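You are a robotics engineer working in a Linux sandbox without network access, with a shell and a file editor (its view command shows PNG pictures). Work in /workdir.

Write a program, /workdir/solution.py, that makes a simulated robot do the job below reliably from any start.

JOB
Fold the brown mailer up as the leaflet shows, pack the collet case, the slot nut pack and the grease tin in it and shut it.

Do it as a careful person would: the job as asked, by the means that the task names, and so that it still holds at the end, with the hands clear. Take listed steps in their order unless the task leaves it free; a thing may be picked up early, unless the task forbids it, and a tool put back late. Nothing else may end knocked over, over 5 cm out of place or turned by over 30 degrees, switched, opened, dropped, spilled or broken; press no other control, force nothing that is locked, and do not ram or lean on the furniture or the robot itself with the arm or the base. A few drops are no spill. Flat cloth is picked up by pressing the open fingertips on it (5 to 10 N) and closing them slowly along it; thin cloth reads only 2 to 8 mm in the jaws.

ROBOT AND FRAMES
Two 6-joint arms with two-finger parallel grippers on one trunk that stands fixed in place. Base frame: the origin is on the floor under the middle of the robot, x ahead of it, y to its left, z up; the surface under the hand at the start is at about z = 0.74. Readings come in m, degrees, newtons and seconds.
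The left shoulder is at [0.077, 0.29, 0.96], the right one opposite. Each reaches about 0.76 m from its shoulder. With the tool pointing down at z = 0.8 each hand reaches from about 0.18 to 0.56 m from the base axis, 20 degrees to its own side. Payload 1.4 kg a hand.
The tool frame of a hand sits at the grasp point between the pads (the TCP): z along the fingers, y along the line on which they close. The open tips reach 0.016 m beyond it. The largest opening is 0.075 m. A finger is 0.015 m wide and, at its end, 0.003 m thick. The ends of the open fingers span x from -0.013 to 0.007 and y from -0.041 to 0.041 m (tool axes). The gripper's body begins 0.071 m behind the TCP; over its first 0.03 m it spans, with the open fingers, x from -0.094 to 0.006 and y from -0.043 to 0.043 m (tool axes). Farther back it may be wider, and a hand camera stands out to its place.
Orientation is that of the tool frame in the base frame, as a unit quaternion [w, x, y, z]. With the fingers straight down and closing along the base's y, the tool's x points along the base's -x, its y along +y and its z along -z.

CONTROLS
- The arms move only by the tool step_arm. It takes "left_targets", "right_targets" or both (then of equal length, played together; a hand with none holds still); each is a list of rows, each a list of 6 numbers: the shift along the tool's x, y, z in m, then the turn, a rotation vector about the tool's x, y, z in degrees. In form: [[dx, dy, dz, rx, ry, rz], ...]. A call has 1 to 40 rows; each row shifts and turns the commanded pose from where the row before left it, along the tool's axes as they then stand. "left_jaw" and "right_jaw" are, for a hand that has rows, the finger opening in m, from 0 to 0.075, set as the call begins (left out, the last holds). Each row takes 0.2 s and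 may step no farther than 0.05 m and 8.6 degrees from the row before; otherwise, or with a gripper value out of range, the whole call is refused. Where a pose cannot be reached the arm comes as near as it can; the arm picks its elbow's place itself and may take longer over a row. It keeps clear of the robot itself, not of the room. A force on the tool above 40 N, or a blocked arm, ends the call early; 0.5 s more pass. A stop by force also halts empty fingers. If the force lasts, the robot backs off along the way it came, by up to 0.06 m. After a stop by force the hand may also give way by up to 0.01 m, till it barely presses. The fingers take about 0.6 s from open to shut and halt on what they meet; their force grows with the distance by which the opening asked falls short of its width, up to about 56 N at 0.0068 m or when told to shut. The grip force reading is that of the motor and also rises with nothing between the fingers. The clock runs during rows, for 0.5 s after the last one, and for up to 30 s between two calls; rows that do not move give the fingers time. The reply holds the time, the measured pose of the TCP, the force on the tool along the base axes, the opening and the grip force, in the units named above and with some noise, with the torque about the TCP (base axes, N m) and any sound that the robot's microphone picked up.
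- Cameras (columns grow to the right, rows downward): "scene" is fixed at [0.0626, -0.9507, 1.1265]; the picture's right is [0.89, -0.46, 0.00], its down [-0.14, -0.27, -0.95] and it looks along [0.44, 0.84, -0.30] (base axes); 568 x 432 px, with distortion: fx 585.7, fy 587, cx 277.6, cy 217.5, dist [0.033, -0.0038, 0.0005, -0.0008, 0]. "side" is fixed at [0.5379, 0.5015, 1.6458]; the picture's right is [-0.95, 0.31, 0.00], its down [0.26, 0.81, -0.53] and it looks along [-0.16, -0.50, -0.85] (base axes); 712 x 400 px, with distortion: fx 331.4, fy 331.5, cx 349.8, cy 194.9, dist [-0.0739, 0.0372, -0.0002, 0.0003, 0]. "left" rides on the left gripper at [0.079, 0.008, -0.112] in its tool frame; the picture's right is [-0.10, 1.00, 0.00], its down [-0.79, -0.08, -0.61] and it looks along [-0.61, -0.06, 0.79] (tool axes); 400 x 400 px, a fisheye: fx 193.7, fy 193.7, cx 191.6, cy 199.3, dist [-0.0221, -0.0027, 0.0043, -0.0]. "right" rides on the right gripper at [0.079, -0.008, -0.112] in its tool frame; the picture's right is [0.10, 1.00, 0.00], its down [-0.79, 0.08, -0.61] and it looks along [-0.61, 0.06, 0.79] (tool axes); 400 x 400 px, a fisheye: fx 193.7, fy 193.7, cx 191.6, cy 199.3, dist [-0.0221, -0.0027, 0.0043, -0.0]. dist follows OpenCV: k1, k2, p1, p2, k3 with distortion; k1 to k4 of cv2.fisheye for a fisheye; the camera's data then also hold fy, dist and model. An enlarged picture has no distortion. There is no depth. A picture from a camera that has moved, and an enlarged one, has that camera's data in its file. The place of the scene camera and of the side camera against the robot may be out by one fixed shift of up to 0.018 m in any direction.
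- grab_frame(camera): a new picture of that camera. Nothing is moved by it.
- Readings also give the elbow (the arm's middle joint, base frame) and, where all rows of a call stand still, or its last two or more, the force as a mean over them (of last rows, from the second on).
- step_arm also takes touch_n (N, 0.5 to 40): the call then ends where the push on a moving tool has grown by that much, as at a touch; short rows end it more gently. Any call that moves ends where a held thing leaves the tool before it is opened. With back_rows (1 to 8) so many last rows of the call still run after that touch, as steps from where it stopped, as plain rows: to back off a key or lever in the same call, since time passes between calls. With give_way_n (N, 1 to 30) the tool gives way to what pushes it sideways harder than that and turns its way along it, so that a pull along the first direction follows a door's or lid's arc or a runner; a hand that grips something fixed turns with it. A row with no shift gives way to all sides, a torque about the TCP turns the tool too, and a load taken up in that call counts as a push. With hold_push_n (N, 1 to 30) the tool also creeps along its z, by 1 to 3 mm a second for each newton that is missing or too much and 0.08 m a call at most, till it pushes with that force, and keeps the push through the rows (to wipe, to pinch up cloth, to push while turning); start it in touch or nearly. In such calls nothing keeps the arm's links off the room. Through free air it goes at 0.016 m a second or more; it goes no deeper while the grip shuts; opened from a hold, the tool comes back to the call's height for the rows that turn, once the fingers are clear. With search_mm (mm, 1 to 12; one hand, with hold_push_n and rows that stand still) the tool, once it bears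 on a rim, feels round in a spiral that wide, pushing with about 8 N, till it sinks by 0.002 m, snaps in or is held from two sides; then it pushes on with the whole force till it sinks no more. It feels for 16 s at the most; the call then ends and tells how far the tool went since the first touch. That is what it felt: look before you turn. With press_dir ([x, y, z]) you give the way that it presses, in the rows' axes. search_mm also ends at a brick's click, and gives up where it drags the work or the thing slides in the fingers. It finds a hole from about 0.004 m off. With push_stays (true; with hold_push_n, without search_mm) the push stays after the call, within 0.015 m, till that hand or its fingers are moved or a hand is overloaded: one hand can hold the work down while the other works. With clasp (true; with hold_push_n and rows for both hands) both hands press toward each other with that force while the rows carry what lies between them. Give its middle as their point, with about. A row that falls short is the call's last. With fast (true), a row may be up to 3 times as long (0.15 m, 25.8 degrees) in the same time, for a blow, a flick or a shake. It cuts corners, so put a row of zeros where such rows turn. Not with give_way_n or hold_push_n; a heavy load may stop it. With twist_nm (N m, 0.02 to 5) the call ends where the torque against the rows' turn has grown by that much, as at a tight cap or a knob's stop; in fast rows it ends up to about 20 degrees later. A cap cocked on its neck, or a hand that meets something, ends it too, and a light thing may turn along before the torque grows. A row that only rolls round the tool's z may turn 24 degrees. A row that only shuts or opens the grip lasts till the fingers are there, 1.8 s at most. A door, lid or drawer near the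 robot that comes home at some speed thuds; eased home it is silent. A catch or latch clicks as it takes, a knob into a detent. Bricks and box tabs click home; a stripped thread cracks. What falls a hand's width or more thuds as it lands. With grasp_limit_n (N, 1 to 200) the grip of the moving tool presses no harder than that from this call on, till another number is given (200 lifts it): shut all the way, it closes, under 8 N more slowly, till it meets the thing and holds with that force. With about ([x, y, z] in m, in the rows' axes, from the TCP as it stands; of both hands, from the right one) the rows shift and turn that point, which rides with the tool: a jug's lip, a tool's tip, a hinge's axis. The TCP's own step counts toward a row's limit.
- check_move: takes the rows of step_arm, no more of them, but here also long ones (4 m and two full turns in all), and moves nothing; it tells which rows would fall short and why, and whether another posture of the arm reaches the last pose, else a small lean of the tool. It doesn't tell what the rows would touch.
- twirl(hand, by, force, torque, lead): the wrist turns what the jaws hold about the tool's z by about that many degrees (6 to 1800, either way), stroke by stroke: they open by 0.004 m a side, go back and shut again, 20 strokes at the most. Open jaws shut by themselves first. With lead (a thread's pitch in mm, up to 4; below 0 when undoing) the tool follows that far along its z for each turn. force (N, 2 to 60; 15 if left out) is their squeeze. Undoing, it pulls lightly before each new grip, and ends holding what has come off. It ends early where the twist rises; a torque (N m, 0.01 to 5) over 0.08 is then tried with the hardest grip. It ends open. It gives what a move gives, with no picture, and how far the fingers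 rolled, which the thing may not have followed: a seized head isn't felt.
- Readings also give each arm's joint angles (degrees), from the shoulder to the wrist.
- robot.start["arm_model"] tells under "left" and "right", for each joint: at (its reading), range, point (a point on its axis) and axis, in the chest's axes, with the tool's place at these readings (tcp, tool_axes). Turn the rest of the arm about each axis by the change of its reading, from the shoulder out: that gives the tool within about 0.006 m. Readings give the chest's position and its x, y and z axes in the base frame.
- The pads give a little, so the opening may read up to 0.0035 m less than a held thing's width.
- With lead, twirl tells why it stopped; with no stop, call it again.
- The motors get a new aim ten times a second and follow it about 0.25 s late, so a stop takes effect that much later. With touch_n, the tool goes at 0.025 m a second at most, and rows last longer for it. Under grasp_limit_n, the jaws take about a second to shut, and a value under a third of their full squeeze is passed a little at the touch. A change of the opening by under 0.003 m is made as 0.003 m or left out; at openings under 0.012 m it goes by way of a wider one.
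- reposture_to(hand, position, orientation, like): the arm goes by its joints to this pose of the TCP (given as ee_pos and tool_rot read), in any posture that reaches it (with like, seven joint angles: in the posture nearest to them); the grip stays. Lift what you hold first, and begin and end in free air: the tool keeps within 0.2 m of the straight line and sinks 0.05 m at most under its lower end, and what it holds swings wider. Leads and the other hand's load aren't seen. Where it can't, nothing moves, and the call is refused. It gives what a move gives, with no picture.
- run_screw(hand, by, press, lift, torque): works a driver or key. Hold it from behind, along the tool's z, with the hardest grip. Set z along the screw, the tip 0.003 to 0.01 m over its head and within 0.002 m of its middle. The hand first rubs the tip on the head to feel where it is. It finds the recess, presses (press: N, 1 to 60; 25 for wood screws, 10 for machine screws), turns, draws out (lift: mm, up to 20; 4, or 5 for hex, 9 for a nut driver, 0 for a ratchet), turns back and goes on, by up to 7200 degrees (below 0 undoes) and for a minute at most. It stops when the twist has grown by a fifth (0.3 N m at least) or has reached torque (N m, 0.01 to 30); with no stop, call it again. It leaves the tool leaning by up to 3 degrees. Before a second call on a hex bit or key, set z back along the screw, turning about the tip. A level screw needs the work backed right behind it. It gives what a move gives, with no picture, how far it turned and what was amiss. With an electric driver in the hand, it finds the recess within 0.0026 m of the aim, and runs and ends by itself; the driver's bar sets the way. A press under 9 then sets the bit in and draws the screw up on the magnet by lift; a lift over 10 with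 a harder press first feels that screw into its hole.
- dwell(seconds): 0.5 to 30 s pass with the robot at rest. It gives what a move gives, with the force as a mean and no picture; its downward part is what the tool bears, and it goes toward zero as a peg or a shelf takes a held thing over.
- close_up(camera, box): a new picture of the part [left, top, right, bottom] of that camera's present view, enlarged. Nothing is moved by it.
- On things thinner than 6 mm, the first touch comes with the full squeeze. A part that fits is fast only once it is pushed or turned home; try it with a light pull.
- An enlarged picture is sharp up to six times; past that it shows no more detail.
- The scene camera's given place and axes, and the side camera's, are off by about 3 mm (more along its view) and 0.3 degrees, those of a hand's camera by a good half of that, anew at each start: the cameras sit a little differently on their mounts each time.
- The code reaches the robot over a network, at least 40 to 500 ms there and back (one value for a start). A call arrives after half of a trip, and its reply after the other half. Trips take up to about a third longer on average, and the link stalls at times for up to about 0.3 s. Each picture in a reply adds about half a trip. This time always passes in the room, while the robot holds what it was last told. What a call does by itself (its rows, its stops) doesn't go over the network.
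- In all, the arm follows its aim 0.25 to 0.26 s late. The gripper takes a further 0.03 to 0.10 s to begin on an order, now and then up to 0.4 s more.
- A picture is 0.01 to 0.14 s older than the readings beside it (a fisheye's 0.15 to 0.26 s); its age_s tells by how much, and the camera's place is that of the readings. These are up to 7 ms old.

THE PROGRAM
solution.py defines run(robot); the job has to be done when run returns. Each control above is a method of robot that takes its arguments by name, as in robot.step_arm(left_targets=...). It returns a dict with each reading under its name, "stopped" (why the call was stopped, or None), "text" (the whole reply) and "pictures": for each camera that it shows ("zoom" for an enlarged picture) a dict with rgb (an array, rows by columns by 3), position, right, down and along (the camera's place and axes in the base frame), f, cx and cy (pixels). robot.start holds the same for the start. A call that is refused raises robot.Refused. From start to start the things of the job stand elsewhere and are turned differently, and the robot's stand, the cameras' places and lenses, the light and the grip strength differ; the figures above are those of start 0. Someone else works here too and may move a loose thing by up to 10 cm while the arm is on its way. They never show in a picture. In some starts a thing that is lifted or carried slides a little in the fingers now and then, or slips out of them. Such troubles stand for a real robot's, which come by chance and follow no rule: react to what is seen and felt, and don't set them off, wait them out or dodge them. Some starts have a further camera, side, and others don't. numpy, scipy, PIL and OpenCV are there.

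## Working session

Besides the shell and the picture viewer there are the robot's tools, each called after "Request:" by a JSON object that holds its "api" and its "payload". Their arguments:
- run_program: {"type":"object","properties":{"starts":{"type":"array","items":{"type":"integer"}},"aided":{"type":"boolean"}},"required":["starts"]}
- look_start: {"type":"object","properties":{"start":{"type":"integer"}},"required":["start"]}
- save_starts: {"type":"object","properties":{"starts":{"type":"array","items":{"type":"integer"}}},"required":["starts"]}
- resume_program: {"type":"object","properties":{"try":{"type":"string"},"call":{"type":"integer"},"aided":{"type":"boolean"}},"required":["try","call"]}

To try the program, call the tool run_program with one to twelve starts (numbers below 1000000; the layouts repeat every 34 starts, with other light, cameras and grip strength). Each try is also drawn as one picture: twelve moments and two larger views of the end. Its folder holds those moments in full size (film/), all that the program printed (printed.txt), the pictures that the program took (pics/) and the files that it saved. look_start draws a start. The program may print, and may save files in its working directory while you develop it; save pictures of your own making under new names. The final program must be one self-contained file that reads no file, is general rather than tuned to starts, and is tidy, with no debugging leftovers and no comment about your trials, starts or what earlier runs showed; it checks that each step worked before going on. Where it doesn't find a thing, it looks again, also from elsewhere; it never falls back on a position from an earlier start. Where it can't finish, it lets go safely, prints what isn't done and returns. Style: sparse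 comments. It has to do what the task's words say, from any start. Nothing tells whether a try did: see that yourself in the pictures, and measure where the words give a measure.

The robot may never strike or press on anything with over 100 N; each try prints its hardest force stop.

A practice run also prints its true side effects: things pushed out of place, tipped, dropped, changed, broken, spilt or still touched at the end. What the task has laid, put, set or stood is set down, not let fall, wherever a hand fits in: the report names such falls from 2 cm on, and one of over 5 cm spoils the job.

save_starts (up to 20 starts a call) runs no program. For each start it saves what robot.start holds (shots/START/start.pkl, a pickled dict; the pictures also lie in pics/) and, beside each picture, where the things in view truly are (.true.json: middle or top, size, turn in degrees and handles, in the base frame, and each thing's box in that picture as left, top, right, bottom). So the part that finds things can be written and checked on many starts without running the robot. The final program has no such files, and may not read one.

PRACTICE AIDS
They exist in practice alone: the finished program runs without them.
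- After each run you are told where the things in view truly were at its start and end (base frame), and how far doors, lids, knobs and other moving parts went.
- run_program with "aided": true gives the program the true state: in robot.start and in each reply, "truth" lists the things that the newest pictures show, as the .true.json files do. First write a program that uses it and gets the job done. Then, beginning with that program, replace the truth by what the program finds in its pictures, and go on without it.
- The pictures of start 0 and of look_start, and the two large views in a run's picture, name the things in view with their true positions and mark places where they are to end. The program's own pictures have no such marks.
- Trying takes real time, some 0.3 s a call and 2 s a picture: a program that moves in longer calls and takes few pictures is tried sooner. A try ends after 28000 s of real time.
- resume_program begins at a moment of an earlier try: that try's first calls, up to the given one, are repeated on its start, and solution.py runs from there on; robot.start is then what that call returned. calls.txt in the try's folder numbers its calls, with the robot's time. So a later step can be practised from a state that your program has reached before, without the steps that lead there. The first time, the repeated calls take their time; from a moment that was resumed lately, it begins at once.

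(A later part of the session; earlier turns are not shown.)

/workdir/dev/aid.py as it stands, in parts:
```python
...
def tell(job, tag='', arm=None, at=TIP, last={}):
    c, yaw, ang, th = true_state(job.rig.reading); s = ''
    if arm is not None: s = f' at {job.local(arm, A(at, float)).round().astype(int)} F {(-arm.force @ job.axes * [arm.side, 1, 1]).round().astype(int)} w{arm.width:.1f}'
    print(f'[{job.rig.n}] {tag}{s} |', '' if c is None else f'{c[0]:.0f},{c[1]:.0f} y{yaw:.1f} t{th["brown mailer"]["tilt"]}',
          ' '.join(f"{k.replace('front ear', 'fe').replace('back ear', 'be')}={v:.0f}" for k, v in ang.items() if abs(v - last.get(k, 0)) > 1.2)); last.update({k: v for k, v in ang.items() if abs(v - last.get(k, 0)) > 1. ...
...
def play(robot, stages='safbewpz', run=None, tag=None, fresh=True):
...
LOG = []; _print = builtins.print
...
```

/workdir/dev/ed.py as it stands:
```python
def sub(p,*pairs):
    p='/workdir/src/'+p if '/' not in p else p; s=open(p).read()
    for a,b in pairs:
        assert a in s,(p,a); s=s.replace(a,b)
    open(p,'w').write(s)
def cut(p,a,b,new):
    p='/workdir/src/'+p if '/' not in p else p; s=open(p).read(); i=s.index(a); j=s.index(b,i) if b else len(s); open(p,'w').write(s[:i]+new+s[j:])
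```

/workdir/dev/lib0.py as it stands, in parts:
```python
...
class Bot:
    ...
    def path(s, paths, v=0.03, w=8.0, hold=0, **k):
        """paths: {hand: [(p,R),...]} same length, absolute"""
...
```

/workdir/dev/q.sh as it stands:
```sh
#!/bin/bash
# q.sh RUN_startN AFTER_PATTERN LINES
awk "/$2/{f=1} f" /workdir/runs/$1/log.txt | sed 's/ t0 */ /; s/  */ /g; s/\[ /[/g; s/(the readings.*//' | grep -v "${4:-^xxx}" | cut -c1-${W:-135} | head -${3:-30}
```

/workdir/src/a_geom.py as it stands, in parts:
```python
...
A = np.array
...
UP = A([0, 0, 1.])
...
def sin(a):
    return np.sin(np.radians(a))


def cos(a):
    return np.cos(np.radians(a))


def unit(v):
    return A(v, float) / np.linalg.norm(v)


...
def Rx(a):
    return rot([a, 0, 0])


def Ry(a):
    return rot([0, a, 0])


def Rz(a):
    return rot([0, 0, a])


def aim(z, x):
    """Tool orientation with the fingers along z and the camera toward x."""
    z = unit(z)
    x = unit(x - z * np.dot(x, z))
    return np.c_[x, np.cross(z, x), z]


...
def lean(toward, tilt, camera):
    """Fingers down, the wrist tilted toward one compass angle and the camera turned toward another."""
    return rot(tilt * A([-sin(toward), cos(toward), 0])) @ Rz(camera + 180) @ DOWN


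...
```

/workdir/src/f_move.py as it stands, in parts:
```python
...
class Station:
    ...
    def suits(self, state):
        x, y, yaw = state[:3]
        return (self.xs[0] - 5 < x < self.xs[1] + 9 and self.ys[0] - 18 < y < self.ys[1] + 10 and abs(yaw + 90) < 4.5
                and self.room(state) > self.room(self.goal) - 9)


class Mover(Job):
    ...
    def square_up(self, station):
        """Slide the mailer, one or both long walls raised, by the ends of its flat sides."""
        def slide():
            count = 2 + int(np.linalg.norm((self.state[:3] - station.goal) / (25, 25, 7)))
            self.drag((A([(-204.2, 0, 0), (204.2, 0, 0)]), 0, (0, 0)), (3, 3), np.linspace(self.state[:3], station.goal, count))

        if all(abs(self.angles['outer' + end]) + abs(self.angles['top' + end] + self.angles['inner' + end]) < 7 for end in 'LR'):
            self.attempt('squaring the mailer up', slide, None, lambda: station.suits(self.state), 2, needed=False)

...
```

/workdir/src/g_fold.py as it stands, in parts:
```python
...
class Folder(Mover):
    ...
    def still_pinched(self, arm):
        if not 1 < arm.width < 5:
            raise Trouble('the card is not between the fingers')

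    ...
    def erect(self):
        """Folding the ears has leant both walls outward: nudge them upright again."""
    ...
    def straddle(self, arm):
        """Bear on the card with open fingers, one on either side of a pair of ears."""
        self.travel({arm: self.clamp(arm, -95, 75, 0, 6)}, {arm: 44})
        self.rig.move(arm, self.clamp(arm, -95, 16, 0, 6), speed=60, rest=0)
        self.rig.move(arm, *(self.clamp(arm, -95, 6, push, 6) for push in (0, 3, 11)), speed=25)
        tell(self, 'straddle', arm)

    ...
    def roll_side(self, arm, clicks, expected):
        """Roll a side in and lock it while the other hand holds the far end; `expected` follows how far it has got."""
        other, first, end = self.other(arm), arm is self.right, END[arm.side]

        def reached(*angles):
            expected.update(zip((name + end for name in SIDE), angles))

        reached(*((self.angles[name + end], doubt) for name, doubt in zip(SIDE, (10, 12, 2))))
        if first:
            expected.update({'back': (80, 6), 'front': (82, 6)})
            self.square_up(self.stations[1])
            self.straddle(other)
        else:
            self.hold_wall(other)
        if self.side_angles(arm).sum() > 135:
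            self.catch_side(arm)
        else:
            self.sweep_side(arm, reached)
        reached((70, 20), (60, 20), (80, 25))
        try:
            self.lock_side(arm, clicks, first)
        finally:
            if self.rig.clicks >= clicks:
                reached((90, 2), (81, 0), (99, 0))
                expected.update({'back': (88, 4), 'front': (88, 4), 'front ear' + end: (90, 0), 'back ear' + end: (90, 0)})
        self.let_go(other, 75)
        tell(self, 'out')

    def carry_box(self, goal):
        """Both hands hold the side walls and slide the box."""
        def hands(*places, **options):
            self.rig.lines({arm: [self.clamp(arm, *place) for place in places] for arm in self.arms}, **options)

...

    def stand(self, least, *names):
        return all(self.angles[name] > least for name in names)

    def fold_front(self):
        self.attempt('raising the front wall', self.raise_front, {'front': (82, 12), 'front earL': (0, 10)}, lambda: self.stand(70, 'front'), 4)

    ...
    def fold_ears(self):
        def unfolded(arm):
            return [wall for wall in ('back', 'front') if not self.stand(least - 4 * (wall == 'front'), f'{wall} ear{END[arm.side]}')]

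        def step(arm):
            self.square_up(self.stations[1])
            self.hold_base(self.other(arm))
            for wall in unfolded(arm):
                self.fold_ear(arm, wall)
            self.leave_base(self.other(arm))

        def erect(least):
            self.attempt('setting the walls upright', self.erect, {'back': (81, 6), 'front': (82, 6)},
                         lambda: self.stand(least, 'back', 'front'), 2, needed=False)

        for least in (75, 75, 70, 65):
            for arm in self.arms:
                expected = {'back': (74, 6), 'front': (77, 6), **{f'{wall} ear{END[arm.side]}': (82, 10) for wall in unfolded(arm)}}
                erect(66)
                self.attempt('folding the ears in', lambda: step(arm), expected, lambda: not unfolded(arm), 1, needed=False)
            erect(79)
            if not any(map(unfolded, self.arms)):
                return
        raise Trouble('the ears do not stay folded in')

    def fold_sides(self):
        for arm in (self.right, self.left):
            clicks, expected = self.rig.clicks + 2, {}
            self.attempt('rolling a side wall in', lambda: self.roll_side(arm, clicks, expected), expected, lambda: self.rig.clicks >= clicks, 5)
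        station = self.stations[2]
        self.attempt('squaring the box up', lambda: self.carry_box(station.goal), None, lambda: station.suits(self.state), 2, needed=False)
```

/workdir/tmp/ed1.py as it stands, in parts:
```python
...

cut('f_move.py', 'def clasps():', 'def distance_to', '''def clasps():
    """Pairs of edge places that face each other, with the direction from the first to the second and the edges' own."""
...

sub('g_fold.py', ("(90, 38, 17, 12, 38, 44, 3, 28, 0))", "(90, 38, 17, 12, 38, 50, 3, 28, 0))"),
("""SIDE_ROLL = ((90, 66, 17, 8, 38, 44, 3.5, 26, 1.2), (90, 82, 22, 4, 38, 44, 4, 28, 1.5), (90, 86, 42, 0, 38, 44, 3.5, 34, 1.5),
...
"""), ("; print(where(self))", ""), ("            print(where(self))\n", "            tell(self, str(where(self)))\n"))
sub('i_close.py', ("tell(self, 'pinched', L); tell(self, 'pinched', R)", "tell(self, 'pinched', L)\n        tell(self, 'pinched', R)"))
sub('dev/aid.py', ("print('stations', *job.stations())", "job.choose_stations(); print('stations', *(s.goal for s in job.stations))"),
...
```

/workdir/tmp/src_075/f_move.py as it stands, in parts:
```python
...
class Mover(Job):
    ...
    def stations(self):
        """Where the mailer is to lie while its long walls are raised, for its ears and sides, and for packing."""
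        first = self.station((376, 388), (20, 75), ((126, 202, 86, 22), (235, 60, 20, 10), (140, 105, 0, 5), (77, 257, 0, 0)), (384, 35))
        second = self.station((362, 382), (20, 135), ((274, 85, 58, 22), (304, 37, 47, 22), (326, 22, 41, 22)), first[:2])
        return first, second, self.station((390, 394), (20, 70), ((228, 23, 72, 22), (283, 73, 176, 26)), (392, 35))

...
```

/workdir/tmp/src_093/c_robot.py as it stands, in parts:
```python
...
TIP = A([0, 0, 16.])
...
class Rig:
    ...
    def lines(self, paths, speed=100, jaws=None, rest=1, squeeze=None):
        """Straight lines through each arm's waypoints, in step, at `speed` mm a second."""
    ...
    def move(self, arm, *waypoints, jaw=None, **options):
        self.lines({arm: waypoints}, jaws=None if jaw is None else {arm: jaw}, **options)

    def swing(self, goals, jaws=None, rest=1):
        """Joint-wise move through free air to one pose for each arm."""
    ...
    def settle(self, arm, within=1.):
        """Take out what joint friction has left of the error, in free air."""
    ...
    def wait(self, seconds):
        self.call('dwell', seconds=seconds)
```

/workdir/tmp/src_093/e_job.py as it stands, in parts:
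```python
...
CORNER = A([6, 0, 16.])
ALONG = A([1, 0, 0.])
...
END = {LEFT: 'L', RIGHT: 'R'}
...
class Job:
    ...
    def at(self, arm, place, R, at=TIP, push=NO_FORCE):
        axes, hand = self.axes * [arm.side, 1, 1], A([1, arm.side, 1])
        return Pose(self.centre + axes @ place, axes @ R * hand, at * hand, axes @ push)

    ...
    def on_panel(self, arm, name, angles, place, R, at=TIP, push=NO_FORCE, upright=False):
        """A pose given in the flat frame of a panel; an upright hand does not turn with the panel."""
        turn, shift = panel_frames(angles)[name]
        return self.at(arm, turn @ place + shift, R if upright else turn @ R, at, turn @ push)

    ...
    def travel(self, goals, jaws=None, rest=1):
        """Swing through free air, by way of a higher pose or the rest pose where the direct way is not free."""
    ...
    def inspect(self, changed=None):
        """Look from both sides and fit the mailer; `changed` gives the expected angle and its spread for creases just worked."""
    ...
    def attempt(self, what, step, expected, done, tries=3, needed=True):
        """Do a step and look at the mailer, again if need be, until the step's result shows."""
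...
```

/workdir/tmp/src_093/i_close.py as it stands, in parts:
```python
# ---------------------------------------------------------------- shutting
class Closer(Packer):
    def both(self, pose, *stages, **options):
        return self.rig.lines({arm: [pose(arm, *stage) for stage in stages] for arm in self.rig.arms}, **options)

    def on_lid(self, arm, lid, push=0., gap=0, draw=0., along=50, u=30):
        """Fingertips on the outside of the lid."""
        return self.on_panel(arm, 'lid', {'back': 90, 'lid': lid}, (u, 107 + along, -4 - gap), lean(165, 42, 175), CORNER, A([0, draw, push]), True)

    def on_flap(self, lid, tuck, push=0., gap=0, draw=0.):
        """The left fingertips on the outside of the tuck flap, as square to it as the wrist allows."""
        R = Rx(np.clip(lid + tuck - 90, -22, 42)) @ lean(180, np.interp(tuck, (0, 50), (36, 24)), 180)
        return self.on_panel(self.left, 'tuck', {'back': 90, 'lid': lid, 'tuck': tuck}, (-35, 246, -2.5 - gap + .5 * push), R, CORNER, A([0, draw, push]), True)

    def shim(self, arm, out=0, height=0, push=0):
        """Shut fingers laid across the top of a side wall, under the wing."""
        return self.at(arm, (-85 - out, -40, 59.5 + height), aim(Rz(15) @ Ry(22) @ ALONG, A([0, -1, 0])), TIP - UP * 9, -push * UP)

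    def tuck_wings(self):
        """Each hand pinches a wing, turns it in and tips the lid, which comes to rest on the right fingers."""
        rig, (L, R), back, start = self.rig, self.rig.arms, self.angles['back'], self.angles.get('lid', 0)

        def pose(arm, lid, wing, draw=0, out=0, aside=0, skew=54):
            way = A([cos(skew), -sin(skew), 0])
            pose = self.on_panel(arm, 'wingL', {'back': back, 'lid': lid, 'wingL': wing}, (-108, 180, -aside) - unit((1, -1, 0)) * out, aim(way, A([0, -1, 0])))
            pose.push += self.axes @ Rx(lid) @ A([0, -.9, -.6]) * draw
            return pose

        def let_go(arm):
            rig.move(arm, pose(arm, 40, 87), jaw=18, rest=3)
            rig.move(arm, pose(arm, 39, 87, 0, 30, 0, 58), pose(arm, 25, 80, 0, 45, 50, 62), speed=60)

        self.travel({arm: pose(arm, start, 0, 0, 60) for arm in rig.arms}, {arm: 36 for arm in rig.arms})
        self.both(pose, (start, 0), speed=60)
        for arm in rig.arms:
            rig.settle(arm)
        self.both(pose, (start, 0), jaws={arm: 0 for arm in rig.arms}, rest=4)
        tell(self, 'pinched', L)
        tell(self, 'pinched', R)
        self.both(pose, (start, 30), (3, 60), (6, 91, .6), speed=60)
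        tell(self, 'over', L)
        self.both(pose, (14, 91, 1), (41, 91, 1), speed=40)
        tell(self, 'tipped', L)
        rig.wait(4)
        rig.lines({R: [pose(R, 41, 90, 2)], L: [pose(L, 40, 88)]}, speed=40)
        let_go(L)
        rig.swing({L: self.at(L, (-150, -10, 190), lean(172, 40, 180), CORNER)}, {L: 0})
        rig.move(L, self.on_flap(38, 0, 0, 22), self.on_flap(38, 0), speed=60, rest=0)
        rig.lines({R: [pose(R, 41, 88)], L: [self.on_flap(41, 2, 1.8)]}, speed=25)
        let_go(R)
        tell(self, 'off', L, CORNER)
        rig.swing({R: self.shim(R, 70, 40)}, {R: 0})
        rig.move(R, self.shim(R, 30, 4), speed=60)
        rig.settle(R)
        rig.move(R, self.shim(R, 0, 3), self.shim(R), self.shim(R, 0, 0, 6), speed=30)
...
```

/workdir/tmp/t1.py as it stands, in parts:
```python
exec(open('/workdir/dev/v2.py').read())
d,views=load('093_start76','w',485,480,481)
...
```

```bash
cd /workdir; cat > tmp/e1.py <<'E'
import sys; sys.path.insert(0,'/workdir/dev')
from ed import *
cut('i_close.py', "    def shim(self", None, '''    def shim(self, arm, out=0, height=0, push=0):
        """Shut fingers laid across the top of a side wall, under the wing."""
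        return self.at(arm, (-85 - out, -40, 59.5 + height), ACROSS, TIP - UP * 9, -push * UP)

    def open_lid(self):
        """Raise a lid that has not gone home, with a finger under its flap."""
        def pose(lid, push=0., gap=0, out=0):
            return self.on_panel(self.left, 'tuck', {'back': 90, 'lid': lid, 'tuck': tuck}, (-48 - out, 243, 6 + gap), ACROSS, TIP - UP * 9, -push * UP, True)

        lid, tuck = self.angles['lid'], min(self.angles['tuck'], 60)
        self.travel({self.left: pose(lid, 0, 6, 90)}, {self.left: 0})
        self.rig.move(self.left, pose(lid, 0, 6), *(pose(a, 1) for a in np.linspace(lid, -12, 7)), speed=60)
        tell(self, 'opened', self.left)
        self.rig.wait(5)
        self.rig.move(self.left, pose(10), pose(25), pose(25, 0, 6, 90), speed=60)
        tell(self, 'off', self.left)

    def tuck_wings(self):
        """Each hand pinches a wing, turns it in and tips the lid, which comes to rest on the right fingers."""
        rig, (L, R), back, start, tuck = self.rig, self.arms, *(self.angles[name] for name in ('back', 'lid', 'tuck'))

        def pose(arm, lid, wing, draw=0, out=0, aside=0, skew=54):
            way, wing = A([cos(skew), -sin(skew), 0]), max(wing, min(self.angles['wing' + END[arm.side]], 80))
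            pose = self.on_panel(arm, 'wingL', {'back': back, 'lid': lid, 'wingL': wing}, (-108, 180, -aside) - unit((1, -1, 0)) * out, aim(way, A([0, -1, 0])))
            pose.push += self.axes @ Rx(lid) @ A([0, -.9, -.6]) * draw
            return pose

        def let_go(arm):
            rig.move(arm, pose(arm, 40, 87), jaw=18, rest=3)
            rig.move(arm, pose(arm, 39, 87, 0, 30, 0, 58), pose(arm, 25, 80, 0, 45, 50, 62), speed=60)

        self.travel({arm: pose(arm, start, 0, 0, 60) for arm in self.arms}, {arm: 36 for arm in self.arms})
        self.both(pose, (start, 0), speed=60)
        for arm in self.arms:
            rig.settle(arm)
        self.both(pose, (start, 0), jaws={arm: 0 for arm in self.arms}, rest=4)
        tell(self, 'pinched', L)
        tell(self, 'pinched', R)
        self.both(pose, (min(start, 3), 30), (3, 60), (6, 91, .6), speed=60)
        tell(self, 'over', L)
        for arm in self.arms:
            self.still_pinched(arm)
        self.both(pose, (14, 91, 1), (41, 91, 1), speed=40)
        tell(self, 'tipped', L)
        rig.wait(4)
        rig.lines({R: [pose(R, 41, 90, 2)], L: [pose(L, 40, 88)]}, speed=40)
        let_go(L)
        rig.swing({L: self.at(L, (-150, -10, 190), lean(172, 40, 180), CORNER)}, {L: 0})
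        tuck *= tuck > 10
        rig.move(L, self.on_flap(38, 0, 0, 22), self.on_flap(38, tuck), speed=60, rest=0)
        rig.lines({R: [pose(R, 41, 88)], L: [self.on_flap(41, tuck + 2, 1.8)]}, speed=25)
        let_go(R)
        tell(self, 'off', L, CORNER)
        rig.swing({R: self.shim(R, 70, 40)}, {R: 0})
        rig.move(R, self.shim(R, 30, 4), speed=60)
        rig.settle(R)
        rig.move(R, self.shim(R, 0, 3), self.shim(R), self.shim(R, 0, 0, 6), speed=30)
        tell(self, 'shim', R, TIP - UP * 9)

    def tuck_flap(self, more):
        """Bend the flap against the shim, then hold it bent while the other hand presses the lid down."""
        rig, (L, R) = self.rig, self.arms
        for tuck, push, draw in FLAP_BEND:
            if tuck > self.angles['tuck'] - 10:
                rig.move(L, self.on_flap(51, tuck, push, 0, draw), speed=35)
                tell(self, f'{tuck}', L, CORNER)
        rig.move(R, self.shim(R), self.shim(R, 5, 3), self.shim(R, 50, 10), speed=40)
        tell(self, 'unshim', L, CORNER)
        rig.swing({R: self.at(R, (-150, 40, 125), lean(165, 42, 175), CORNER)})
        rig.move(R, self.on_lid(R, 50, 0, 20), self.on_lid(R, 50), speed=60)
        for lid, tuck, push, press in FLAP_IN:
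            rig.lines({L: [self.on_flap(lid, tuck, push + more)], R: [self.on_lid(R, lid, press, 0, 1)]}, speed=30)
            tell(self, f'{lid} {tuck}', L, CORNER)
        rig.move(L, self.on_flap(72, 103), self.on_flap(66, 100, 0, 25), self.on_flap(60, 90, 0, 60), speed=40)
        tell(self, 'off', R, CORNER)
        for step in ((80, 8), (90, 12), (90, 20)):
            rig.move(R, self.on_lid(R, *step), speed=30)
            tell(self, f'{step}', R, CORNER)
        rig.wait(8)
        rig.move(R, self.on_lid(R, 90), self.on_lid(R, 90, 0, 50), speed=30)
        tell(self, 'off')

    def shut(self):
        def step():
            if self.angles['lid'] > 30:
                self.open_lid()
                self.inspect({'lid': (20, 12), 'tuck': (35, 15), 'wingL': (52, 12), 'wingR': (52, 12)})
            self.tuck_wings()
            self.tuck_flap(next(more))

        more = iter((0, .8, 1.2, .4))
        self.attempt('shutting the lid', step, {'lid': (90, 8), 'tuck': (90, 20), 'wingL': (90, 5), 'wingR': (90, 5)},
                     lambda: self.stand(78, 'lid') and self.stand(65, 'tuck', 'wingL', 'wingR'), 4)
''')
sub('i_close.py', ('''class Closer(Packer):
''', '''ACROSS = aim(Rz(15) @ Ry(22) @ ALONG, A([0, -1, 0]))
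# Tuck flap, push on it, draw along it.
FLAP_BEND = ((2, 3, 0), (12, 6.2, .8), (25, 6.5, .8), (40, 6.5, .5), (70, 6.2, 0), (82, 5.7, .6))
# Lid, tuck flap, push on the flap, push on the lid.
FLAP_IN = ((52, 86, 5.7, 3), (53, 102, 6, 4.5), (54, 120, 6.2, 5.5), (62, 120, 6.2, 6.5), (68, 114, 5.8, 6.5), (72, 107, 5.5, 6.5))


class Closer(Packer):
'''), ("for arm in self.rig.arms}", "for arm in self.arms}"))
E
python3 tmp/e1.py; cat > dev/x6.py <<'E'
def run(robot): play(robot, 'z', '093_start84', 'p', False); _print(''.join(LOG))
E
dev/b.sh dev/x6.py
```

```text
ok
```

Request:
{"api": "resume_program", "payload": {"try": "093_start84", "call": 543, "aided": true}}

```text
start 84: the program ran to its end; ended at 1193 s after 47 calls; force stops 0; side effects: none; picture: runs/105_start84/film.png
truly, at the start (base frame, m): brown mailer middle [0.466, 0.046, 0.741], turned -156.0 degrees; collet case middle [0.487, -0.252, 0.75], turned -88.0 degrees; brown mailer inside top [0.468, 0.043, 0.743], turned -156.0 degrees; slot nut pack middle [0.407, -0.246, 0.751], turned 85.0 degrees; grease tin middle [0.347, 0.173, 0.749], turned 97.0 degrees; brown mailer right front ear middle [0.33, 0.073, 0.741], turned to -0.0 degrees (shut 90.0, open 0.0); brown mailer right lid wing middle [0.439, -0.141, 0.741], turned to 0.0 degrees (shut 90.0, open 0.0); brown mailer right back ear middle [0.395, -0.072, 0.741], turned to 0.0 degrees (shut 90.0, open 0.0); brown mailer right outer wall middle [0.356, -0.002, 0.741], turned to -0.0 degrees (shut 90.0, open 0.0); brown mailer front wall middle [0.434, 0.12, 0.741], turned to 0.0 degrees (shut 90.0, open 0.0); brown mailer right wall top middle [0.329, -0.014, 0.741], turned to 0.0 degrees (shut 90.0, open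 0.0); brown mailer right inner wall middle [0.302, -0.026, 0.741], turned to 0.0 degrees (shut 90.0, open 0.0); brown mailer lid middle [0.531, -0.099, 0.741], turned to -0.0 degrees (shut 90.0, open 0.0); brown mailer back wall middle [0.499, -0.027, 0.741], turned to -0.0 degrees (shut 90.0, open 0.0); brown mailer tuck flap middle [0.561, -0.168, 0.741], turned to -0.0 degrees (shut 90.0, open 0.0); brown mailer left front ear middle [0.538, 0.165, 0.741], turned to -0.0 degrees (shut 90.0, open 0.0)
truly, at the end (base frame, m): brown mailer middle [0.399, 0.027, 0.741], turned -87.0 degrees; collet case middle [0.401, -0.024, 0.753], turned 3.0 degrees; brown mailer inside top [0.403, 0.028, 0.743], turned -87.0 degrees; slot nut pack middle [0.392, 0.08, 0.754], turned -5.0 degrees; grease tin middle [0.389, 0.031, 0.752], turned 106.0 degrees; brown mailer right wall top middle [0.404, -0.063, 0.795], turned to 81.6 degrees (shut 90.0, open 0.0); brown mailer left wall top middle [0.394, 0.117, 0.795], turned to 80.3 degrees (shut 90.0, open 0.0); brown mailer right back ear middle [0.434, -0.061, 0.766], turned to 89.5 degrees (shut 90.0, open 0.0); brown mailer right outer wall middle [0.404, -0.066, 0.768], turned to 89.5 degrees (shut 90.0, open 0.0); brown mailer left back ear middle [0.424, 0.119, 0.766], turned to 89.5 degrees (shut 90.0, open 0.0); brown mailer right lid wing middle [0.403, -0.055, 0.773], turned to 88.8 degrees (shut 90.0, open 0.0); brown mailer right inner wall middle [0.404, -0.059, 0.769], turned to 97.6 degrees (shut 90.0, open 0.0); brown mailer left outer wall middle [0.394, 0.121, 0.768], turned to 89.5 degrees (shut 90.0, open 0.0); brown mailer left lid wing middle [0.394, 0.11, 0.773], turned to 88.8 degrees (shut 90.0, open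 0.0); brown mailer left inner wall middle [0.394, 0.114, 0.77], turned to 98.8 degrees (shut 90.0, open 0.0); brown mailer right front ear middle [0.373, -0.064, 0.767], turned to 89.5 degrees (shut 90.0, open 0.0)
truly, parts that move: brown mailer right front ear turns from 90 (shut) to 0 (open) degrees: -0 at the start, -9.9 to 141.2 on the way, 89.5 at the end; brown mailer right lid wing turns from 90 (shut) to 0 (open) degrees: 0 at the start, -0.6 to 89.4 on the way, 88.8 at the end; brown mailer right back ear turns from 90 (shut) to 0 (open) degrees: 0 at the start, -1 to 134.7 on the way, 89.5 at the end; brown mailer right outer wall turns from 90 (shut) to 0 (open) degrees: -0 at the start, -0 to 90.5 on the way, 89.5 at the end; brown mailer front wall turns from 90 (shut) to 0 (open) degrees: 0 at the start, -0.1 to 139.4 on the way, 89.1 at the end; brown mailer right wall top turns from 90 (shut) to 0 (open) degrees: 0 at the start, 0 to 98 on the way, 81.6 at the end; brown mailer right inner wall turns from 90 (shut) to 0 (open) degrees: 0 at the start, 0 to 110.5 on the way, 97.6 at the end; brown mailer lid turns from 90 (shut) to 0 (open) degrees: -0 at the start, -1 to 91.1 on the way, 91.1 at the end
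[587] off | 399,27 y-86.9 t0 
[590] seen [392.7  30.7 -86.6] err [-6.3  3.7  0.3] lid=91/83
== saved z at call 590 t=1193

[550] pinched at [-108   52  127] F [ 0 -1 -1] w2.2 | 397,27 y-86.6 t0 back=89 beL=90 wingL=6 outerL=90 topL=80 innerL=99 beR=90 wingR=2 outerR=90 topR=81
[550] pinched at [-106   53  127] F [0 1 0] w2.2 | 397,27 y-86.6 t0 
[551] over at [-81  24 125] F [0 0 0] w2.2 | 398,27 y-87.2 t0 lid=3 wingL=91 wingR=89 innerR=98
[552] tipped at [-81 -11  94] F [-1  0 -1] w2.2 | 399,27 y-86.9 t0 front=90 back=91 lid=36 feL=90 feR=90
[561] off at [-36 -35 161] F [ 1 -1 -1] w0.0 | 398,27 y-86.5 t0 tuck=6 wingL=86 wingR=86
[566] shim at [-85 -40  56] F [ 2  0 -7] w0.0 | 398,27 y-86.6 t0 
[567] 2 at [-37 -56 140] F [-1 -3 -1] w0.0 | 398,27 y-86.6 t0 lid=49 wingL=88 wingR=88
[568] 12 at [-38 -66 132] F [-1 -2 -3] w0.0 | 398,27 y-86.6 t1 back=93 lid=52 tuck=9
[569] 25 at [-38 -67 128] F [-1 -2 -5] w0.0 | 398,27 y-86.9 t2 tuck=13
[570] 40 at [-39 -69 118] F [ 0 -1 -5] w0.0 | 398,27 y-86.9 t1 tuck=29
[571] 70 at [-40 -61  98] F [-1  2 -4] w0.0 | 398,27 y-86.5 t0 back=91 tuck=63
[572] 82 at [-40 -57  91] F [-1  2 -3] w0.0 | 398,27 y-86.5 t0 tuck=77
[573] unshim at [-40 -57  91] F [-2  2 -4] w0.0 | 398,27 y-86.5 t0 
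[576] 52 86 at [-40 -55  87] F [-2  4 -2] w0.0 | 399,27 y-87.0 t0 lid=54 tuck=80
[577] 53 102 at [-39 -48  81] F [ 1  6 -1] w0.0 | 399,27 y-87.0 t0 tuck=97
[578] 54 120 at [-38 -35  80] F [ 1  6 -1] w0.0 | 399,27 y-87.0 t0 lid=56 tuck=119
[579] 62 120 at [-39 -28  77] F [ 1  4 -1] w0.0 | 399,27 y-87.0 t0 lid=58 tuck=132
[580] 68 114 at [-38 -33  66] F [1 3 0] w0.0 | 399,27 y-87.0 t0 lid=64 tuck=129
[581] 72 107 at [-38 -36  61] F [0 3 0] w0.0 | 399,27 y-87.0 t0 lid=67 tuck=124
[582] off at [29  1 73] F [-1 -3 -3] w0.0 | 399,27 y-87.0 t0 tuck=104
[583] (80, 8) at [29 -1 65] F [-1  0 -4] w0.0 | 399,27 y-87.0 t0 lid=74 tuck=101
[584] (90, 12) at [26 -1 48] F [  1   1 -11] w0.0 | 399,27 y-87.0 t0 lid=91 tuck=88 wingL=89 wingR=89
[585] (90, 20) at [25 -3 46] F [  0  -1 -20] w0.0 | 399,27 y-87.0 t0 
[587] off | 399,27 y-86.9 t0 
[590] seen [392.7  30.7 -86.6] err [-6.3  3.7  0.3] lid=91/83
== saved z at call 590 t=1193
```

```bash
cd /workdir; python3 - <<'E'
import sys; sys.path.insert(0,'/workdir/dev')
from ed import *
sub('i_close.py', ("(54, 120, 6.2, 5.5), (62, 120, 6.2, 6.5), (68, 114, 5.8, 6.5), (72, 107, 5.5, 6.5))", "(54, 118, 6.2, 5.5), (62, 116, 5.8, 6.5), (68, 110, 5.6, 6.5), (72, 105, 5.4, 6.5))"))
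E
cat > dev/x6.py <<'E'
def run(robot): play(robot, 'z', '093_start84', 'z', False); _print(''.join(LOG))
E
dev/b.sh dev/x6.py
```

```text
ok
```

Request:
{"api": "resume_program", "payload": {"try": "093_start84", "call": 593, "aided": true}}

```text
start 84: the program ran to its end; ended at 1352 s after 84 calls; force stops 0; side effects: none; picture: runs/106_start84/film.png
truly, at the start (base frame, m): brown mailer middle [0.466, 0.046, 0.741], turned -156.0 degrees; collet case middle [0.487, -0.252, 0.75], turned -88.0 degrees; brown mailer inside top [0.468, 0.043, 0.743], turned -156.0 degrees; slot nut pack middle [0.407, -0.246, 0.751], turned 85.0 degrees; grease tin middle [0.347, 0.173, 0.749], turned 97.0 degrees; brown mailer right front ear middle [0.33, 0.073, 0.741], turned to -0.0 degrees (shut 90.0, open 0.0); brown mailer right lid wing middle [0.439, -0.141, 0.741], turned to 0.0 degrees (shut 90.0, open 0.0); brown mailer right back ear middle [0.395, -0.072, 0.741], turned to 0.0 degrees (shut 90.0, open 0.0); brown mailer right outer wall middle [0.356, -0.002, 0.741], turned to -0.0 degrees (shut 90.0, open 0.0); brown mailer front wall middle [0.434, 0.12, 0.741], turned to 0.0 degrees (shut 90.0, open 0.0); brown mailer right wall top middle [0.329, -0.014, 0.741], turned to 0.0 degrees (shut 90.0, open 0.0); brown mailer right inner wall middle [0.302, -0.026, 0.741], turned to 0.0 degrees (shut 90.0, open 0.0); brown mailer lid middle [0.531, -0.099, 0.741], turned to -0.0 degrees (shut 90.0, open 0.0); brown mailer back wall middle [0.499, -0.027, 0.741], turned to -0.0 degrees (shut 90.0, open 0.0); brown mailer tuck flap middle [0.561, -0.168, 0.741], turned to -0.0 degrees (shut 90.0, open 0.0); brown mailer left front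 ear middle [0.538, 0.165, 0.741], turned to -0.0 degrees (shut 90.0, open 0.0)
truly, at the end (base frame, m): brown mailer middle [0.514, 0.026, 0.741], turned -159.0 degrees; collet case middle [0.454, 0.012, 0.753], turned -67.0 degrees; brown mailer inside top [0.515, 0.022, 0.743], turned -159.0 degrees; slot nut pack middle [0.549, 0.053, 0.754], turned -67.0 degrees; grease tin middle [0.495, 0.049, 0.752], turned 41.0 degrees; brown mailer tuck flap middle [0.514, 0.026, 0.903], turned to 45.4 degrees (shut 90.0, open 0.0); brown mailer front wall middle [0.495, 0.076, 0.768], turned to 90.5 degrees (shut 90.0, open 0.0); brown mailer right lid wing middle [0.432, -0.032, 0.841], turned to 41.3 degrees (shut 90.0, open 0.0); brown mailer left lid wing middle [0.613, 0.036, 0.841], turned to 41.4 degrees (shut 90.0, open 0.0); brown mailer lid middle [0.527, -0.009, 0.844], turned to 20.2 degrees (shut 90.0, open 0.0); brown mailer left wall top middle [0.598, 0.058, 0.795], turned to 80.6 degrees (shut 90.0, open 0.0); brown mailer left inner wall middle [0.595, 0.056, 0.77], turned to 98.5 degrees (shut 90.0, open 0.0); brown mailer left outer wall middle [0.601, 0.059, 0.768], turned to 89.5 degrees (shut 90.0, open 0.0); brown mailer right wall top middle [0.429, -0.006, 0.795], turned to 81.7 degrees (shut 90.0, open 0.0); brown mailer right inner wall middle [0.433, -0.005, 0.769], turned to 97.4 degrees (shut 90.0, open 0.0); brown mailer back wall middle [0.533, -0.025, 0.768], turned to 89.0 degrees (shut 90.0, open 0.0)
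truly, parts that move: brown mailer right front ear turns from 90 (shut) to 0 (open) degrees: -0 at the start, -0 to 89.5 on the way, 89.5 at the end; brown mailer right lid wing turns from 90 (shut) to 0 (open) degrees: 0 at the start, -0.3 to 90.6 on the way, 41.3 at the end; brown mailer right back ear turns from 90 (shut) to 0 (open) degrees: 0 at the start, 0 to 0 on the way, 0 at the end; brown mailer right outer wall turns from 90 (shut) to 0 (open) degrees: -0 at the start, -0 to 89.7 on the way, 89.5 at the end; brown mailer front wall turns from 90 (shut) to 0 (open) degrees: 0 at the start, 0 to 91.5 on the way, 90.5 at the end; brown mailer right wall top turns from 90 (shut) to 0 (open) degrees: 0 at the start, 0 to 81.7 on the way, 81.7 at the end; brown mailer right inner wall turns from 90 (shut) to 0 (open) degrees: 0 at the start, 0 to 97.9 on the way, 97.4 at the end; brown mailer lid turns from 90 (shut) to 0 (open) degrees: -0 at the start, -0 to 86.8 on the way, 20.2 at the end
[677] seen [ 506.6   28.1 -159.2] err [-7.4  2.1  0. ] front=90/79 wingL=41/90 topR=82/78
FAILED Trouble('shutting the lid failed') [('shut', 1843), ('attempt', 933)]
[677]  | 514,26 y-159.2 t0 lid=20 wingR=41

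[595] opened at [-43  59 174] F [-1  1  2] w0.0 | 448,43 y-111.6 t10 front=91 back=90 lid=20 tuck=43 wingL=52 outerL=90 topL=80 innerL=99 wingR=52 topR=82 innerR=97
[597] off at [-129  -23  146] F [-1  1  0] w0.0 | 447,46 y-110.7 t0 lid=24 outerR=90
[600] seen [ 441.5   48.1 -110.3] err [-5.5  2.1  0.4] wingL=52/55
[610] pinched at [-97   4 112] F [ 1 -1  0] w1.9 | 447,45 y-110.4 t0 tuck=45 wingL=55 wingR=49
[610] pinched at [-102    6  111] F [0 0 0] w2.2 | 447,45 y-110.4 t0 
[611] over at [-88  21 125] F [11 -3 -1] w6.2 | 443,48 y-112.8 t1 lid=4 tuck=42 wingL=80 wingR=78
shutting the lid: the card is not between the fingers
[622] seen [ 499.3   39.9 -152.1] err [-4.7  2.9 -0.3] wingL=52/89 topR=82/79
[630] pinched at [-87   5 109] F [3 0 0] w1.9 | 507,35 y-154.1 t0 lid=18 tuck=44 wingL=82 wingR=38
[630] pinched at [-105   16  116] F [2 1 0] w2.2 | 507,35 y-154.1 t0 
shutting the lid: the right arm cannot reach
[641] seen [ 500.9   39.3 -152.4] err [-5.1  3.3  0.1] front=90/87 wingL=52/92 topR=82/78
[648] pinched at [-86   6 109] F [ 2  1 -1] w0.0 | 510,33 y-155.5 t0 lid=20 tuck=47 wingL=45 wingR=36
[648] pinched at [-105   14  116] F [ 2  0 -2] w2.2 | 510,33 y-155.5 t0 
shutting the lid: the right arm cannot reach
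[659] seen [ 502.3   32.6 -156.5] err [-6.7  2.6  0.2] front=90/80 wingL=45/91 topR=82/78
[666] pinched at [-85   5 110] F [2 0 1] w0.0 | 513,26 y-159.2 t1 lid=18 tuck=46 wingL=41 wingR=39
[666] pinched at [-103   15  115] F [ 2  0 -1] w2.2 | 513,26 y-159.2 t1 
shutting the lid: the left arm cannot reach
[677] seen [ 506.6   28.1 -159.2] err [-7.4  2.1  0. ] front=90/79 wingL=41/90 topR=82/78
FAILED Trouble('shutting the lid failed') [('shut', 1843), ('attempt', 933)]
[677]  | 514,26 y-159.2 t0 lid=20 wingR=41
```

```bash
cd /workdir; cat > tmp/e1.py <<'E'
import sys; sys.path.insert(0,'/workdir/dev')
from ed import *
cut('i_close.py', "    def open_lid(self", "    def tuck_wings(", '''    def open_lid(self):
        """Raise a lid that has not gone home, with a finger under its flap, while the other hand holds the box."""
        rig, (L, R), lid, tuck = self.rig, self.arms, self.angles['lid'], min(self.angles['tuck'], 60)

        def pose(lid, push=0., gap=0, out=0):
            return self.on_panel(L, 'tuck', {'back': 90, 'lid': lid, 'tuck': tuck}, (-40 - out, 243, 6 + gap), ACROSS, TIP - UP * 9, -push * UP, True)

        self.travel({L: pose(lid, 0, 6, 90), R: self.shim(R, 60, 30)}, {L: 0, R: 0})
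        rig.move(R, self.shim(R, 10, 8), self.shim(R, 10), self.shim(R, 10, 0, 12), speed=30)
        rig.move(L, pose(lid, 0, 6), *(pose(a, 1) for a in np.linspace(lid, -4, 7)), speed=60)
        tell(self, 'opened', self.left)
        rig.move(L, pose(10), pose(25), pose(25, 0, 6, 90), speed=60)
        rig.move(R, self.shim(R, 10), self.shim(R, 14, 8), self.shim(R, 60, 30), speed=60)
        tell(self, 'off', self.left)

''')
cut('i_close.py', "    def shut(self", None, '''    def shut(self):
        def reached(*angles):
            expected.update(zip(('lid', 'tuck', 'wingL', 'wingR'), angles))

        def step():
            if self.angles['lid'] > 30:
                reached((20, 20), (self.angles['tuck'], 8), (55, 15), (55, 15))
                self.open_lid()
                self.inspect(expected)
            self.square_box()
            reached((20, 15), (self.angles['tuck'], 8), (50, 20), (50, 20))
            self.tuck_wings()
            reached((60, 20), (50, 20), (87, 4), (87, 4))
            self.tuck_flap(next(more))
            reached((90, 8), (90, 20), (90, 0), (90, 0))

        more, expected = iter((0, .8, 1.2, .4)), {}
        self.attempt('shutting the lid', step, expected, lambda: self.stand(78, 'lid') and self.stand(65, 'tuck'), 4)
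''')
sub('g_fold.py', ('''        station = self.stations[2]
        self.attempt('squaring the box up', lambda: self.carry_box(station.goal), None, lambda: station.suits(self.state), 2, needed=False)
''', '''        self.square_box()
'''), ('''    def stand(self''', '''    def square_box(self):
        station = self.stations[2]
        self.attempt('squaring the box up', lambda: self.carry_box(station.goal), None, lambda: station.suits(self.state), 2, needed=False)

    def stand(self'''),
('''        def erect(least):
            self.attempt('setting the walls upright', self.erect, {'back': (81, 6), 'front': (82, 6)},
                         lambda: self.stand(least, 'back', 'front'), 2, needed=False)

''', ''), ("                erect(66)", "                self.keep_upright(66)"), ("            erect(79)", "            self.keep_upright(79)"),
('''    def fold_front(self):''', '''    def keep_upright(self, least):
        self.attempt('setting the walls upright', self.erect, {'back': (81, 6), 'front': (82, 6)},
                     lambda: self.stand(least, 'back', 'front'), 2, needed=False)

    def fold_front(self):'''),
('''            self.square_up(self.stations[1])
            self.straddle(other)''', '''            self.square_up(self.stations[1])
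            self.keep_upright(75)
            self.straddle(other)'''))
sub('f_move.py', ("self.attempt('squaring the mailer up', slide, None,", "self.attempt('squaring the mailer up', slide, {wall: (self.angles[wall], 4) for wall in ('back', 'front')},\n                        "))
E
python3 tmp/e1.py; dev/b.sh dev/x6.py
```

```text
ok
```

Request:
{"api": "resume_program", "payload": {"try": "093_start84", "call": 593, "aided": true}}

```text
start 84: the program ran to its end; ended at 1481 s after 145 calls; force stops 1, the hardest at 50 N; side effects: mailer flap is still touched; picture: runs/107_start84/film.png
truly, at the start (base frame, m): brown mailer middle [0.466, 0.046, 0.741], turned -156.0 degrees; collet case middle [0.487, -0.252, 0.75], turned -88.0 degrees; brown mailer inside top [0.468, 0.043, 0.743], turned -156.0 degrees; slot nut pack middle [0.407, -0.246, 0.751], turned 85.0 degrees; grease tin middle [0.347, 0.173, 0.749], turned 97.0 degrees; brown mailer right front ear middle [0.33, 0.073, 0.741], turned to -0.0 degrees (shut 90.0, open 0.0); brown mailer right lid wing middle [0.439, -0.141, 0.741], turned to 0.0 degrees (shut 90.0, open 0.0); brown mailer right back ear middle [0.395, -0.072, 0.741], turned to 0.0 degrees (shut 90.0, open 0.0); brown mailer right outer wall middle [0.356, -0.002, 0.741], turned to -0.0 degrees (shut 90.0, open 0.0); brown mailer front wall middle [0.434, 0.12, 0.741], turned to 0.0 degrees (shut 90.0, open 0.0); brown mailer right wall top middle [0.329, -0.014, 0.741], turned to 0.0 degrees (shut 90.0, open 0.0); brown mailer right inner wall middle [0.302, -0.026, 0.741], turned to 0.0 degrees (shut 90.0, open 0.0); brown mailer lid middle [0.531, -0.099, 0.741], turned to -0.0 degrees (shut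 90.0, open 0.0); brown mailer back wall middle [0.499, -0.027, 0.741], turned to -0.0 degrees (shut 90.0, open 0.0); brown mailer tuck flap middle [0.561, -0.168, 0.741], turned to -0.0 degrees (shut 90.0, open 0.0); brown mailer left front ear middle [0.538, 0.165, 0.741], turned to -0.0 degrees (shut 90.0, open 0.0)
truly, at the end (base frame, m): brown mailer middle [0.49, 0.047, 0.741], turned -170.0 degrees; collet case middle [0.428, 0.055, 0.753], turned -80.0 degrees; brown mailer inside top [0.491, 0.043, 0.743], turned -170.0 degrees; slot nut pack middle [0.55, 0.064, 0.754], turned -79.0 degrees; grease tin middle [0.497, 0.059, 0.752], turned 32.0 degrees; brown mailer left wall top middle [0.579, 0.063, 0.794], turned to 91.4 degrees (shut 90.0, open 0.0); brown mailer left lid wing middle [0.593, 0.021, 0.848], turned to 41.3 degrees (shut 90.0, open 0.0); brown mailer left outer wall middle [0.582, 0.064, 0.768], turned to 89.5 degrees (shut 90.0, open 0.0); brown mailer left inner wall middle [0.575, 0.063, 0.768], turned to 87.9 degrees (shut 90.0, open 0.0); brown mailer lid middle [0.5, -0.009, 0.847], turned to -1.0 degrees (shut 90.0, open 0.0); brown mailer front wall middle [0.481, 0.1, 0.768], turned to 90.4 degrees (shut 90.0, open 0.0); brown mailer tuck flap middle [0.497, 0.008, 0.912], turned to 59.0 degrees (shut 90.0, open 0.0); brown mailer back wall middle [0.5, -0.007, 0.768], turned to 88.9 degrees (shut 90.0, open 0.0); brown mailer right wall top middle [0.401, 0.031, 0.794], turned to 92.8 degrees (shut 90.0, open 0.0); brown mailer right inner wall middle [0.405, 0.032, 0.768], turned to 86.4 degrees (shut 90.0, open 0.0); brown mailer right lid wing middle [0.403, -0.014, 0.848], turned to 41.6 degrees (shut 90.0, open 0.0)
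truly, parts that move: brown mailer right front ear turns from 90 (shut) to 0 (open) degrees: -0 at the start, -0 to 89.5 on the way, 89.5 at the end; brown mailer right lid wing turns from 90 (shut) to 0 (open) degrees: 0 at the start, 0 to 88.1 on the way, 41.6 at the end; brown mailer right back ear turns from 90 (shut) to 0 (open) degrees: 0 at the start, 0 to 0 on the way, 0 at the end; brown mailer right outer wall turns from 90 (shut) to 0 (open) degrees: -0 at the start, -0 to 90.5 on the way, 89.5 at the end; brown mailer front wall turns from 90 (shut) to 0 (open) degrees: 0 at the start, 0 to 91.1 on the way, 90.4 at the end; brown mailer right wall top turns from 90 (shut) to 0 (open) degrees: 0 at the start, 0 to 94.3 on the way, 92.8 at the end; brown mailer right inner wall turns from 90 (shut) to 0 (open) degrees: 0 at the start, 0 to 94 on the way, 86.4 at the end; brown mailer lid turns from 90 (shut) to 0 (open) degrees: -0 at the start, -10.1 to 68.7 on the way, -1 at the end
other arm; short by 0.011 m and 2.0 degrees)
squaring the box up: a pose is out of reach
looking at the mailer: the right hand is not where it was sent
[697] seen [ 484.3   49.8 -169.7] err [-5.7  2.8 -0.2] front=90/84 lid=8/13 tuck=56/51 topL=91/79 innerL=88/99 topR=93/78 innerR=86/100
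  [701] stopped: stopped in row 32 (left hand): the force on the tool passed its limit at 50 N (the readings are from after the
shutting the lid: stopped in row 32 (left hand): the force on the tool passed its limit at 50 N (the readings are from after the stop); the commanded pose is now the measured one
[712] seen [ 484.    50.3 -169.6] err [-6.   3.3 -0. ] front=90/83 topL=91/79 innerL=88/99 topR=93/78
  [714] text: right hand short: row 25 (row 25: the arm would meet the other arm; short by 0.003 m and 1.0 degrees)
squaring the box up: a pose is out of reach
[725] seen [ 484.    49.3 -169.8] err [-6.   2.3 -0.2] front=90/82 wingL=41/45 topL=91/79 innerL=88/99 topR=93/77 innerR=86/100
  [727] text: right hand short: row 27 (row 27: the arm would meet the other arm; short by 0.007 m and 2.0 degrees)
squaring the box up: a pose is out of reach
  [728] text: left hand short: row 1 (row 1: the arm would meet the other arm; short by 0.008 m and 1.0 degrees)
  [729] text: left hand short: row 1 (row 1: the arm would meet the other arm; short by 0.033 m and 2.0 degrees)
  [730] text: right hand short: row 1 (row 1: the arm would meet the other arm; short by 0.008 m and 2.0 degrees)
  [731] text: right hand short: row 1 (row 1: the arm would meet the other arm; short by 0.018 m and 4.0 degrees)
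  [732] text: left hand short: row 1 (row 1: the arm would meet the other arm; short by 0.023 m and 4.0 degrees)
looking at the mailer: a pose is out of reach
  [733] text: left hand short: row 1 (row 1: the arm would meet the other arm; short by 0.023 m and 2.0 degrees)
  [734] text: left hand short: row 1 (row 1: the arm would meet the other arm; short by 0.032 m and 2.0 degrees)
  [735] text: right hand short: row 1 (row 1: the arm would meet the other arm; short by 0.013 m and 3.0 degrees)
  [736] text: right hand short: row 1 (row 1: the arm would meet the other arm; short by 0.014 m and 2.0 degrees)
  [737] text: left hand short: row 1 (row 1: the arm would meet the other arm; short by 0.023 m and 4.0 degrees)
looking at the mailer: a pose is out of reach
  [738] text: left hand short: row 1 (row 1: the arm would meet the other arm; short by 0.021 m and 2.0 degrees)
too many stops
```

```bash
cd /workdir; dev/q.sh 107_start84 'opened' 24
```

```text
[596] opened at [-34 40 174] F [1 2 2] w0.0 | 404,27 y-87.8 t3 front=91 back=89 lid=-10 tuck=38 wingL=52 outerL=90 topL=80 innerL=99 wi
[598] off at [-123 -23 147] F [0 1 -1] w0.0 | 404,27 y-87.9 lid=8 tuck=44
[601] seen [399.4 30. -87.7] err [-4.6 3. 0.1] topR=85/79
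[608] pinched at [-96 24 127] F [0 -2 0] w1.9 | 404,26 y-87.5 feR=90 innerR=94
[608] pinched at [-98 25 125] F [0 1 0] w1.9 | 404,26 y-87.5 
[609] over at [-85 21 128] F [15 1 -1] w5.1 | 400,27 y-87.2 lid=3 tuck=40 wingL=80 wingR=80
shutting the lid: the card is not between the fingers
[620] seen [441.2 48.3 -122.8] err [-5.8 2.3 0.3] topR=85/79 innerR=94/100
squaring the box up: the left hand is not where it was sent
[633] seen [450.7 75.4 -121. ] err [-6.3 3.4 0.3] tuck=54/48 topL=85/80 innerL=94/99 wingR=52/48 topR=93/79
squaring the box up: the right hand is not where it was sent
[647] seen [474.5 84.6 -134.8] err [-6.5 2.6 0.2] tuck=56/51 topL=87/80 innerL=93/99 topR=93/79 innerR=86/100
[657] pinched at [-100 13 118] F [1 0 0] w1.9 | 480,81 y-135.1 back=90 lid=18 tuck=56 wingL=44 topL=87 innerL=93 wingR=50 topR=93 inner
[657] pinched at [-99 11 114] F [-1 0 0] w1.9 | 480,81 y-135.1 
[658] over at [-87 17 126] F [17 -2 0] w6.2 | 469,85 y-137.4 t3 lid=4 tuck=54 wingL=76 wingR=74
shutting the lid: the card is not between the fingers
[669] seen [508.6 47.7 -146.5] err [-6.4 2.7 0.3] tuck=55/52 topL=87/79 innerL=93/99 topR=93/78 innerR=86/100
squaring the box up: the right hand is not where it was sent
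[682] seen [486.7 52.6 -168.2] err [-5.3 1.6 0. ] front=90/87 wingL=41/44 topL=91/79 innerL=88/99 topR=93/78 innerR=86/100
 [685] text: right hand short: row 19 (row 19: the arm would meet the other arm; short by 0.011 m and 2.0 degrees)
squaring the box up: a pose is out of reach
looking at the mailer: the right hand is not where it was sent
[697] seen [484.3 49.8 -169.7] err [-5.7 2.8 -0.2] front=90/84 lid=8/13 tuck=56/51 topL=91/79 innerL=88/99 topR=93/78 innerR=86/100
 [701] stopped: stopped in row 32 (left hand): the force on the tool passed its limit at 50 N 
```

```bash
cd /workdir; cat > tmp/e1.py <<'E'
import sys; sys.path.insert(0,'/workdir/dev')
from ed import *
cut('i_close.py', "    def open_lid(self", "    def tuck_wings(", '''    def insert_shim(self):
        rig, R = self.rig, self.right
        rig.settle(R)
        rig.move(R, self.shim(R, 0, 3), self.shim(R), self.shim(R, 0, 0, 6), speed=30)
        tell(self, 'shim', R, TIP - UP * 9)

    def approach_flap(self, lid, tuck):
        self.rig.swing({self.left: self.at(self.left, (-150, -10, 190), lean(172, 40, 180), CORNER)}, {self.left: 0})
        self.rig.move(self.left, self.on_flap(38, tuck / 2, 0, 22), self.on_flap(lid, tuck), speed=60, rest=0)

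    def raise_lid(self):
        """Lift a lid whose flap has stayed outside back onto the right fingers, with a finger under the flap."""
        rig, (L, R), lid, tuck = self.rig, self.arms, self.angles['lid'], min(self.angles['tuck'], 60)

        def pose(lid, push=0., gap=0, out=0):
            return self.on_panel(L, 'tuck', {'back': 90, 'lid': lid, 'tuck': tuck}, (-40 - out, 243, 6 + gap), ACROSS, TIP - UP * 9, -push * UP, True)

        self.travel({L: pose(lid, 0, 6, 90), R: self.shim(R, 60, 30)}, {L: 0, R: 0})
        rig.move(R, self.shim(R, 12, 8), self.shim(R, 12), self.shim(R, 12, 0, 8), speed=30)
        rig.move(L, pose(lid, 0, 6), *(pose(a, 1) for a in np.linspace(lid, 41, 4)), speed=60)
        tell(self, 'raised', L)
        rig.wait(4)
        rig.move(R, self.shim(R, 12), self.shim(R, 12, 4), speed=30)
        self.insert_shim()
        rig.move(L, pose(50), pose(52, 0, 8), pose(52, 0, 8, 100), speed=60)
        tell(self, 'off', L)
        self.approach_flap(48, tuck - 8)

''')
sub('i_close.py', ('''        rig.swing({L: self.at(L, (-150, -10, 190), lean(172, 40, 180), CORNER)}, {L: 0})
        tuck *= tuck > 10
        rig.move(L, self.on_flap(38, 0, 0, 22), self.on_flap(38, tuck), speed=60, rest=0)
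        rig.lines({R: [pose(R, 41, 88)], L: [self.on_flap(41, tuck + 2, 1.8)]}, speed=25)
''', '''        self.approach_flap(38, 0)
        rig.lines({R: [pose(R, 41, 88)], L: [self.on_flap(41, 2, 1.8)]}, speed=25)
'''), ('''        rig.settle(R)
        rig.move(R, self.shim(R, 0, 3), self.shim(R), self.shim(R, 0, 0, 6), speed=30)
        tell(self, 'shim', R, TIP - UP * 9)

    def tuck_flap''', '''        self.insert_shim()

    def tuck_flap'''),
("back, start, tuck = self.rig, self.arms, *(self.angles[name] for name in ('back', 'lid', 'tuck'))", "back, start = self.rig, self.arms, self.angles['back'], self.angles['lid']"),
('''            if self.angles['lid'] > 30:
                reached((20, 20), (self.angles['tuck'], 8), (55, 15), (55, 15))
                self.open_lid()
                self.inspect(expected)
            self.square_box()
            reached((20, 15), (self.angles['tuck'], 8), (50, 20), (50, 20))
            self.tuck_wings()
''', '''            if self.angles['lid'] > 35:
                reached((55, 15), (self.angles['tuck'], 10), (87, 4), (87, 4))
                self.raise_lid()
            else:
                self.square_box()
                reached((20, 15), (0, 6), (50, 20), (50, 20))
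                self.tuck_wings()
'''))
E
python3 tmp/e1.py; dev/b.sh dev/x6.py
```

```text
ok
```

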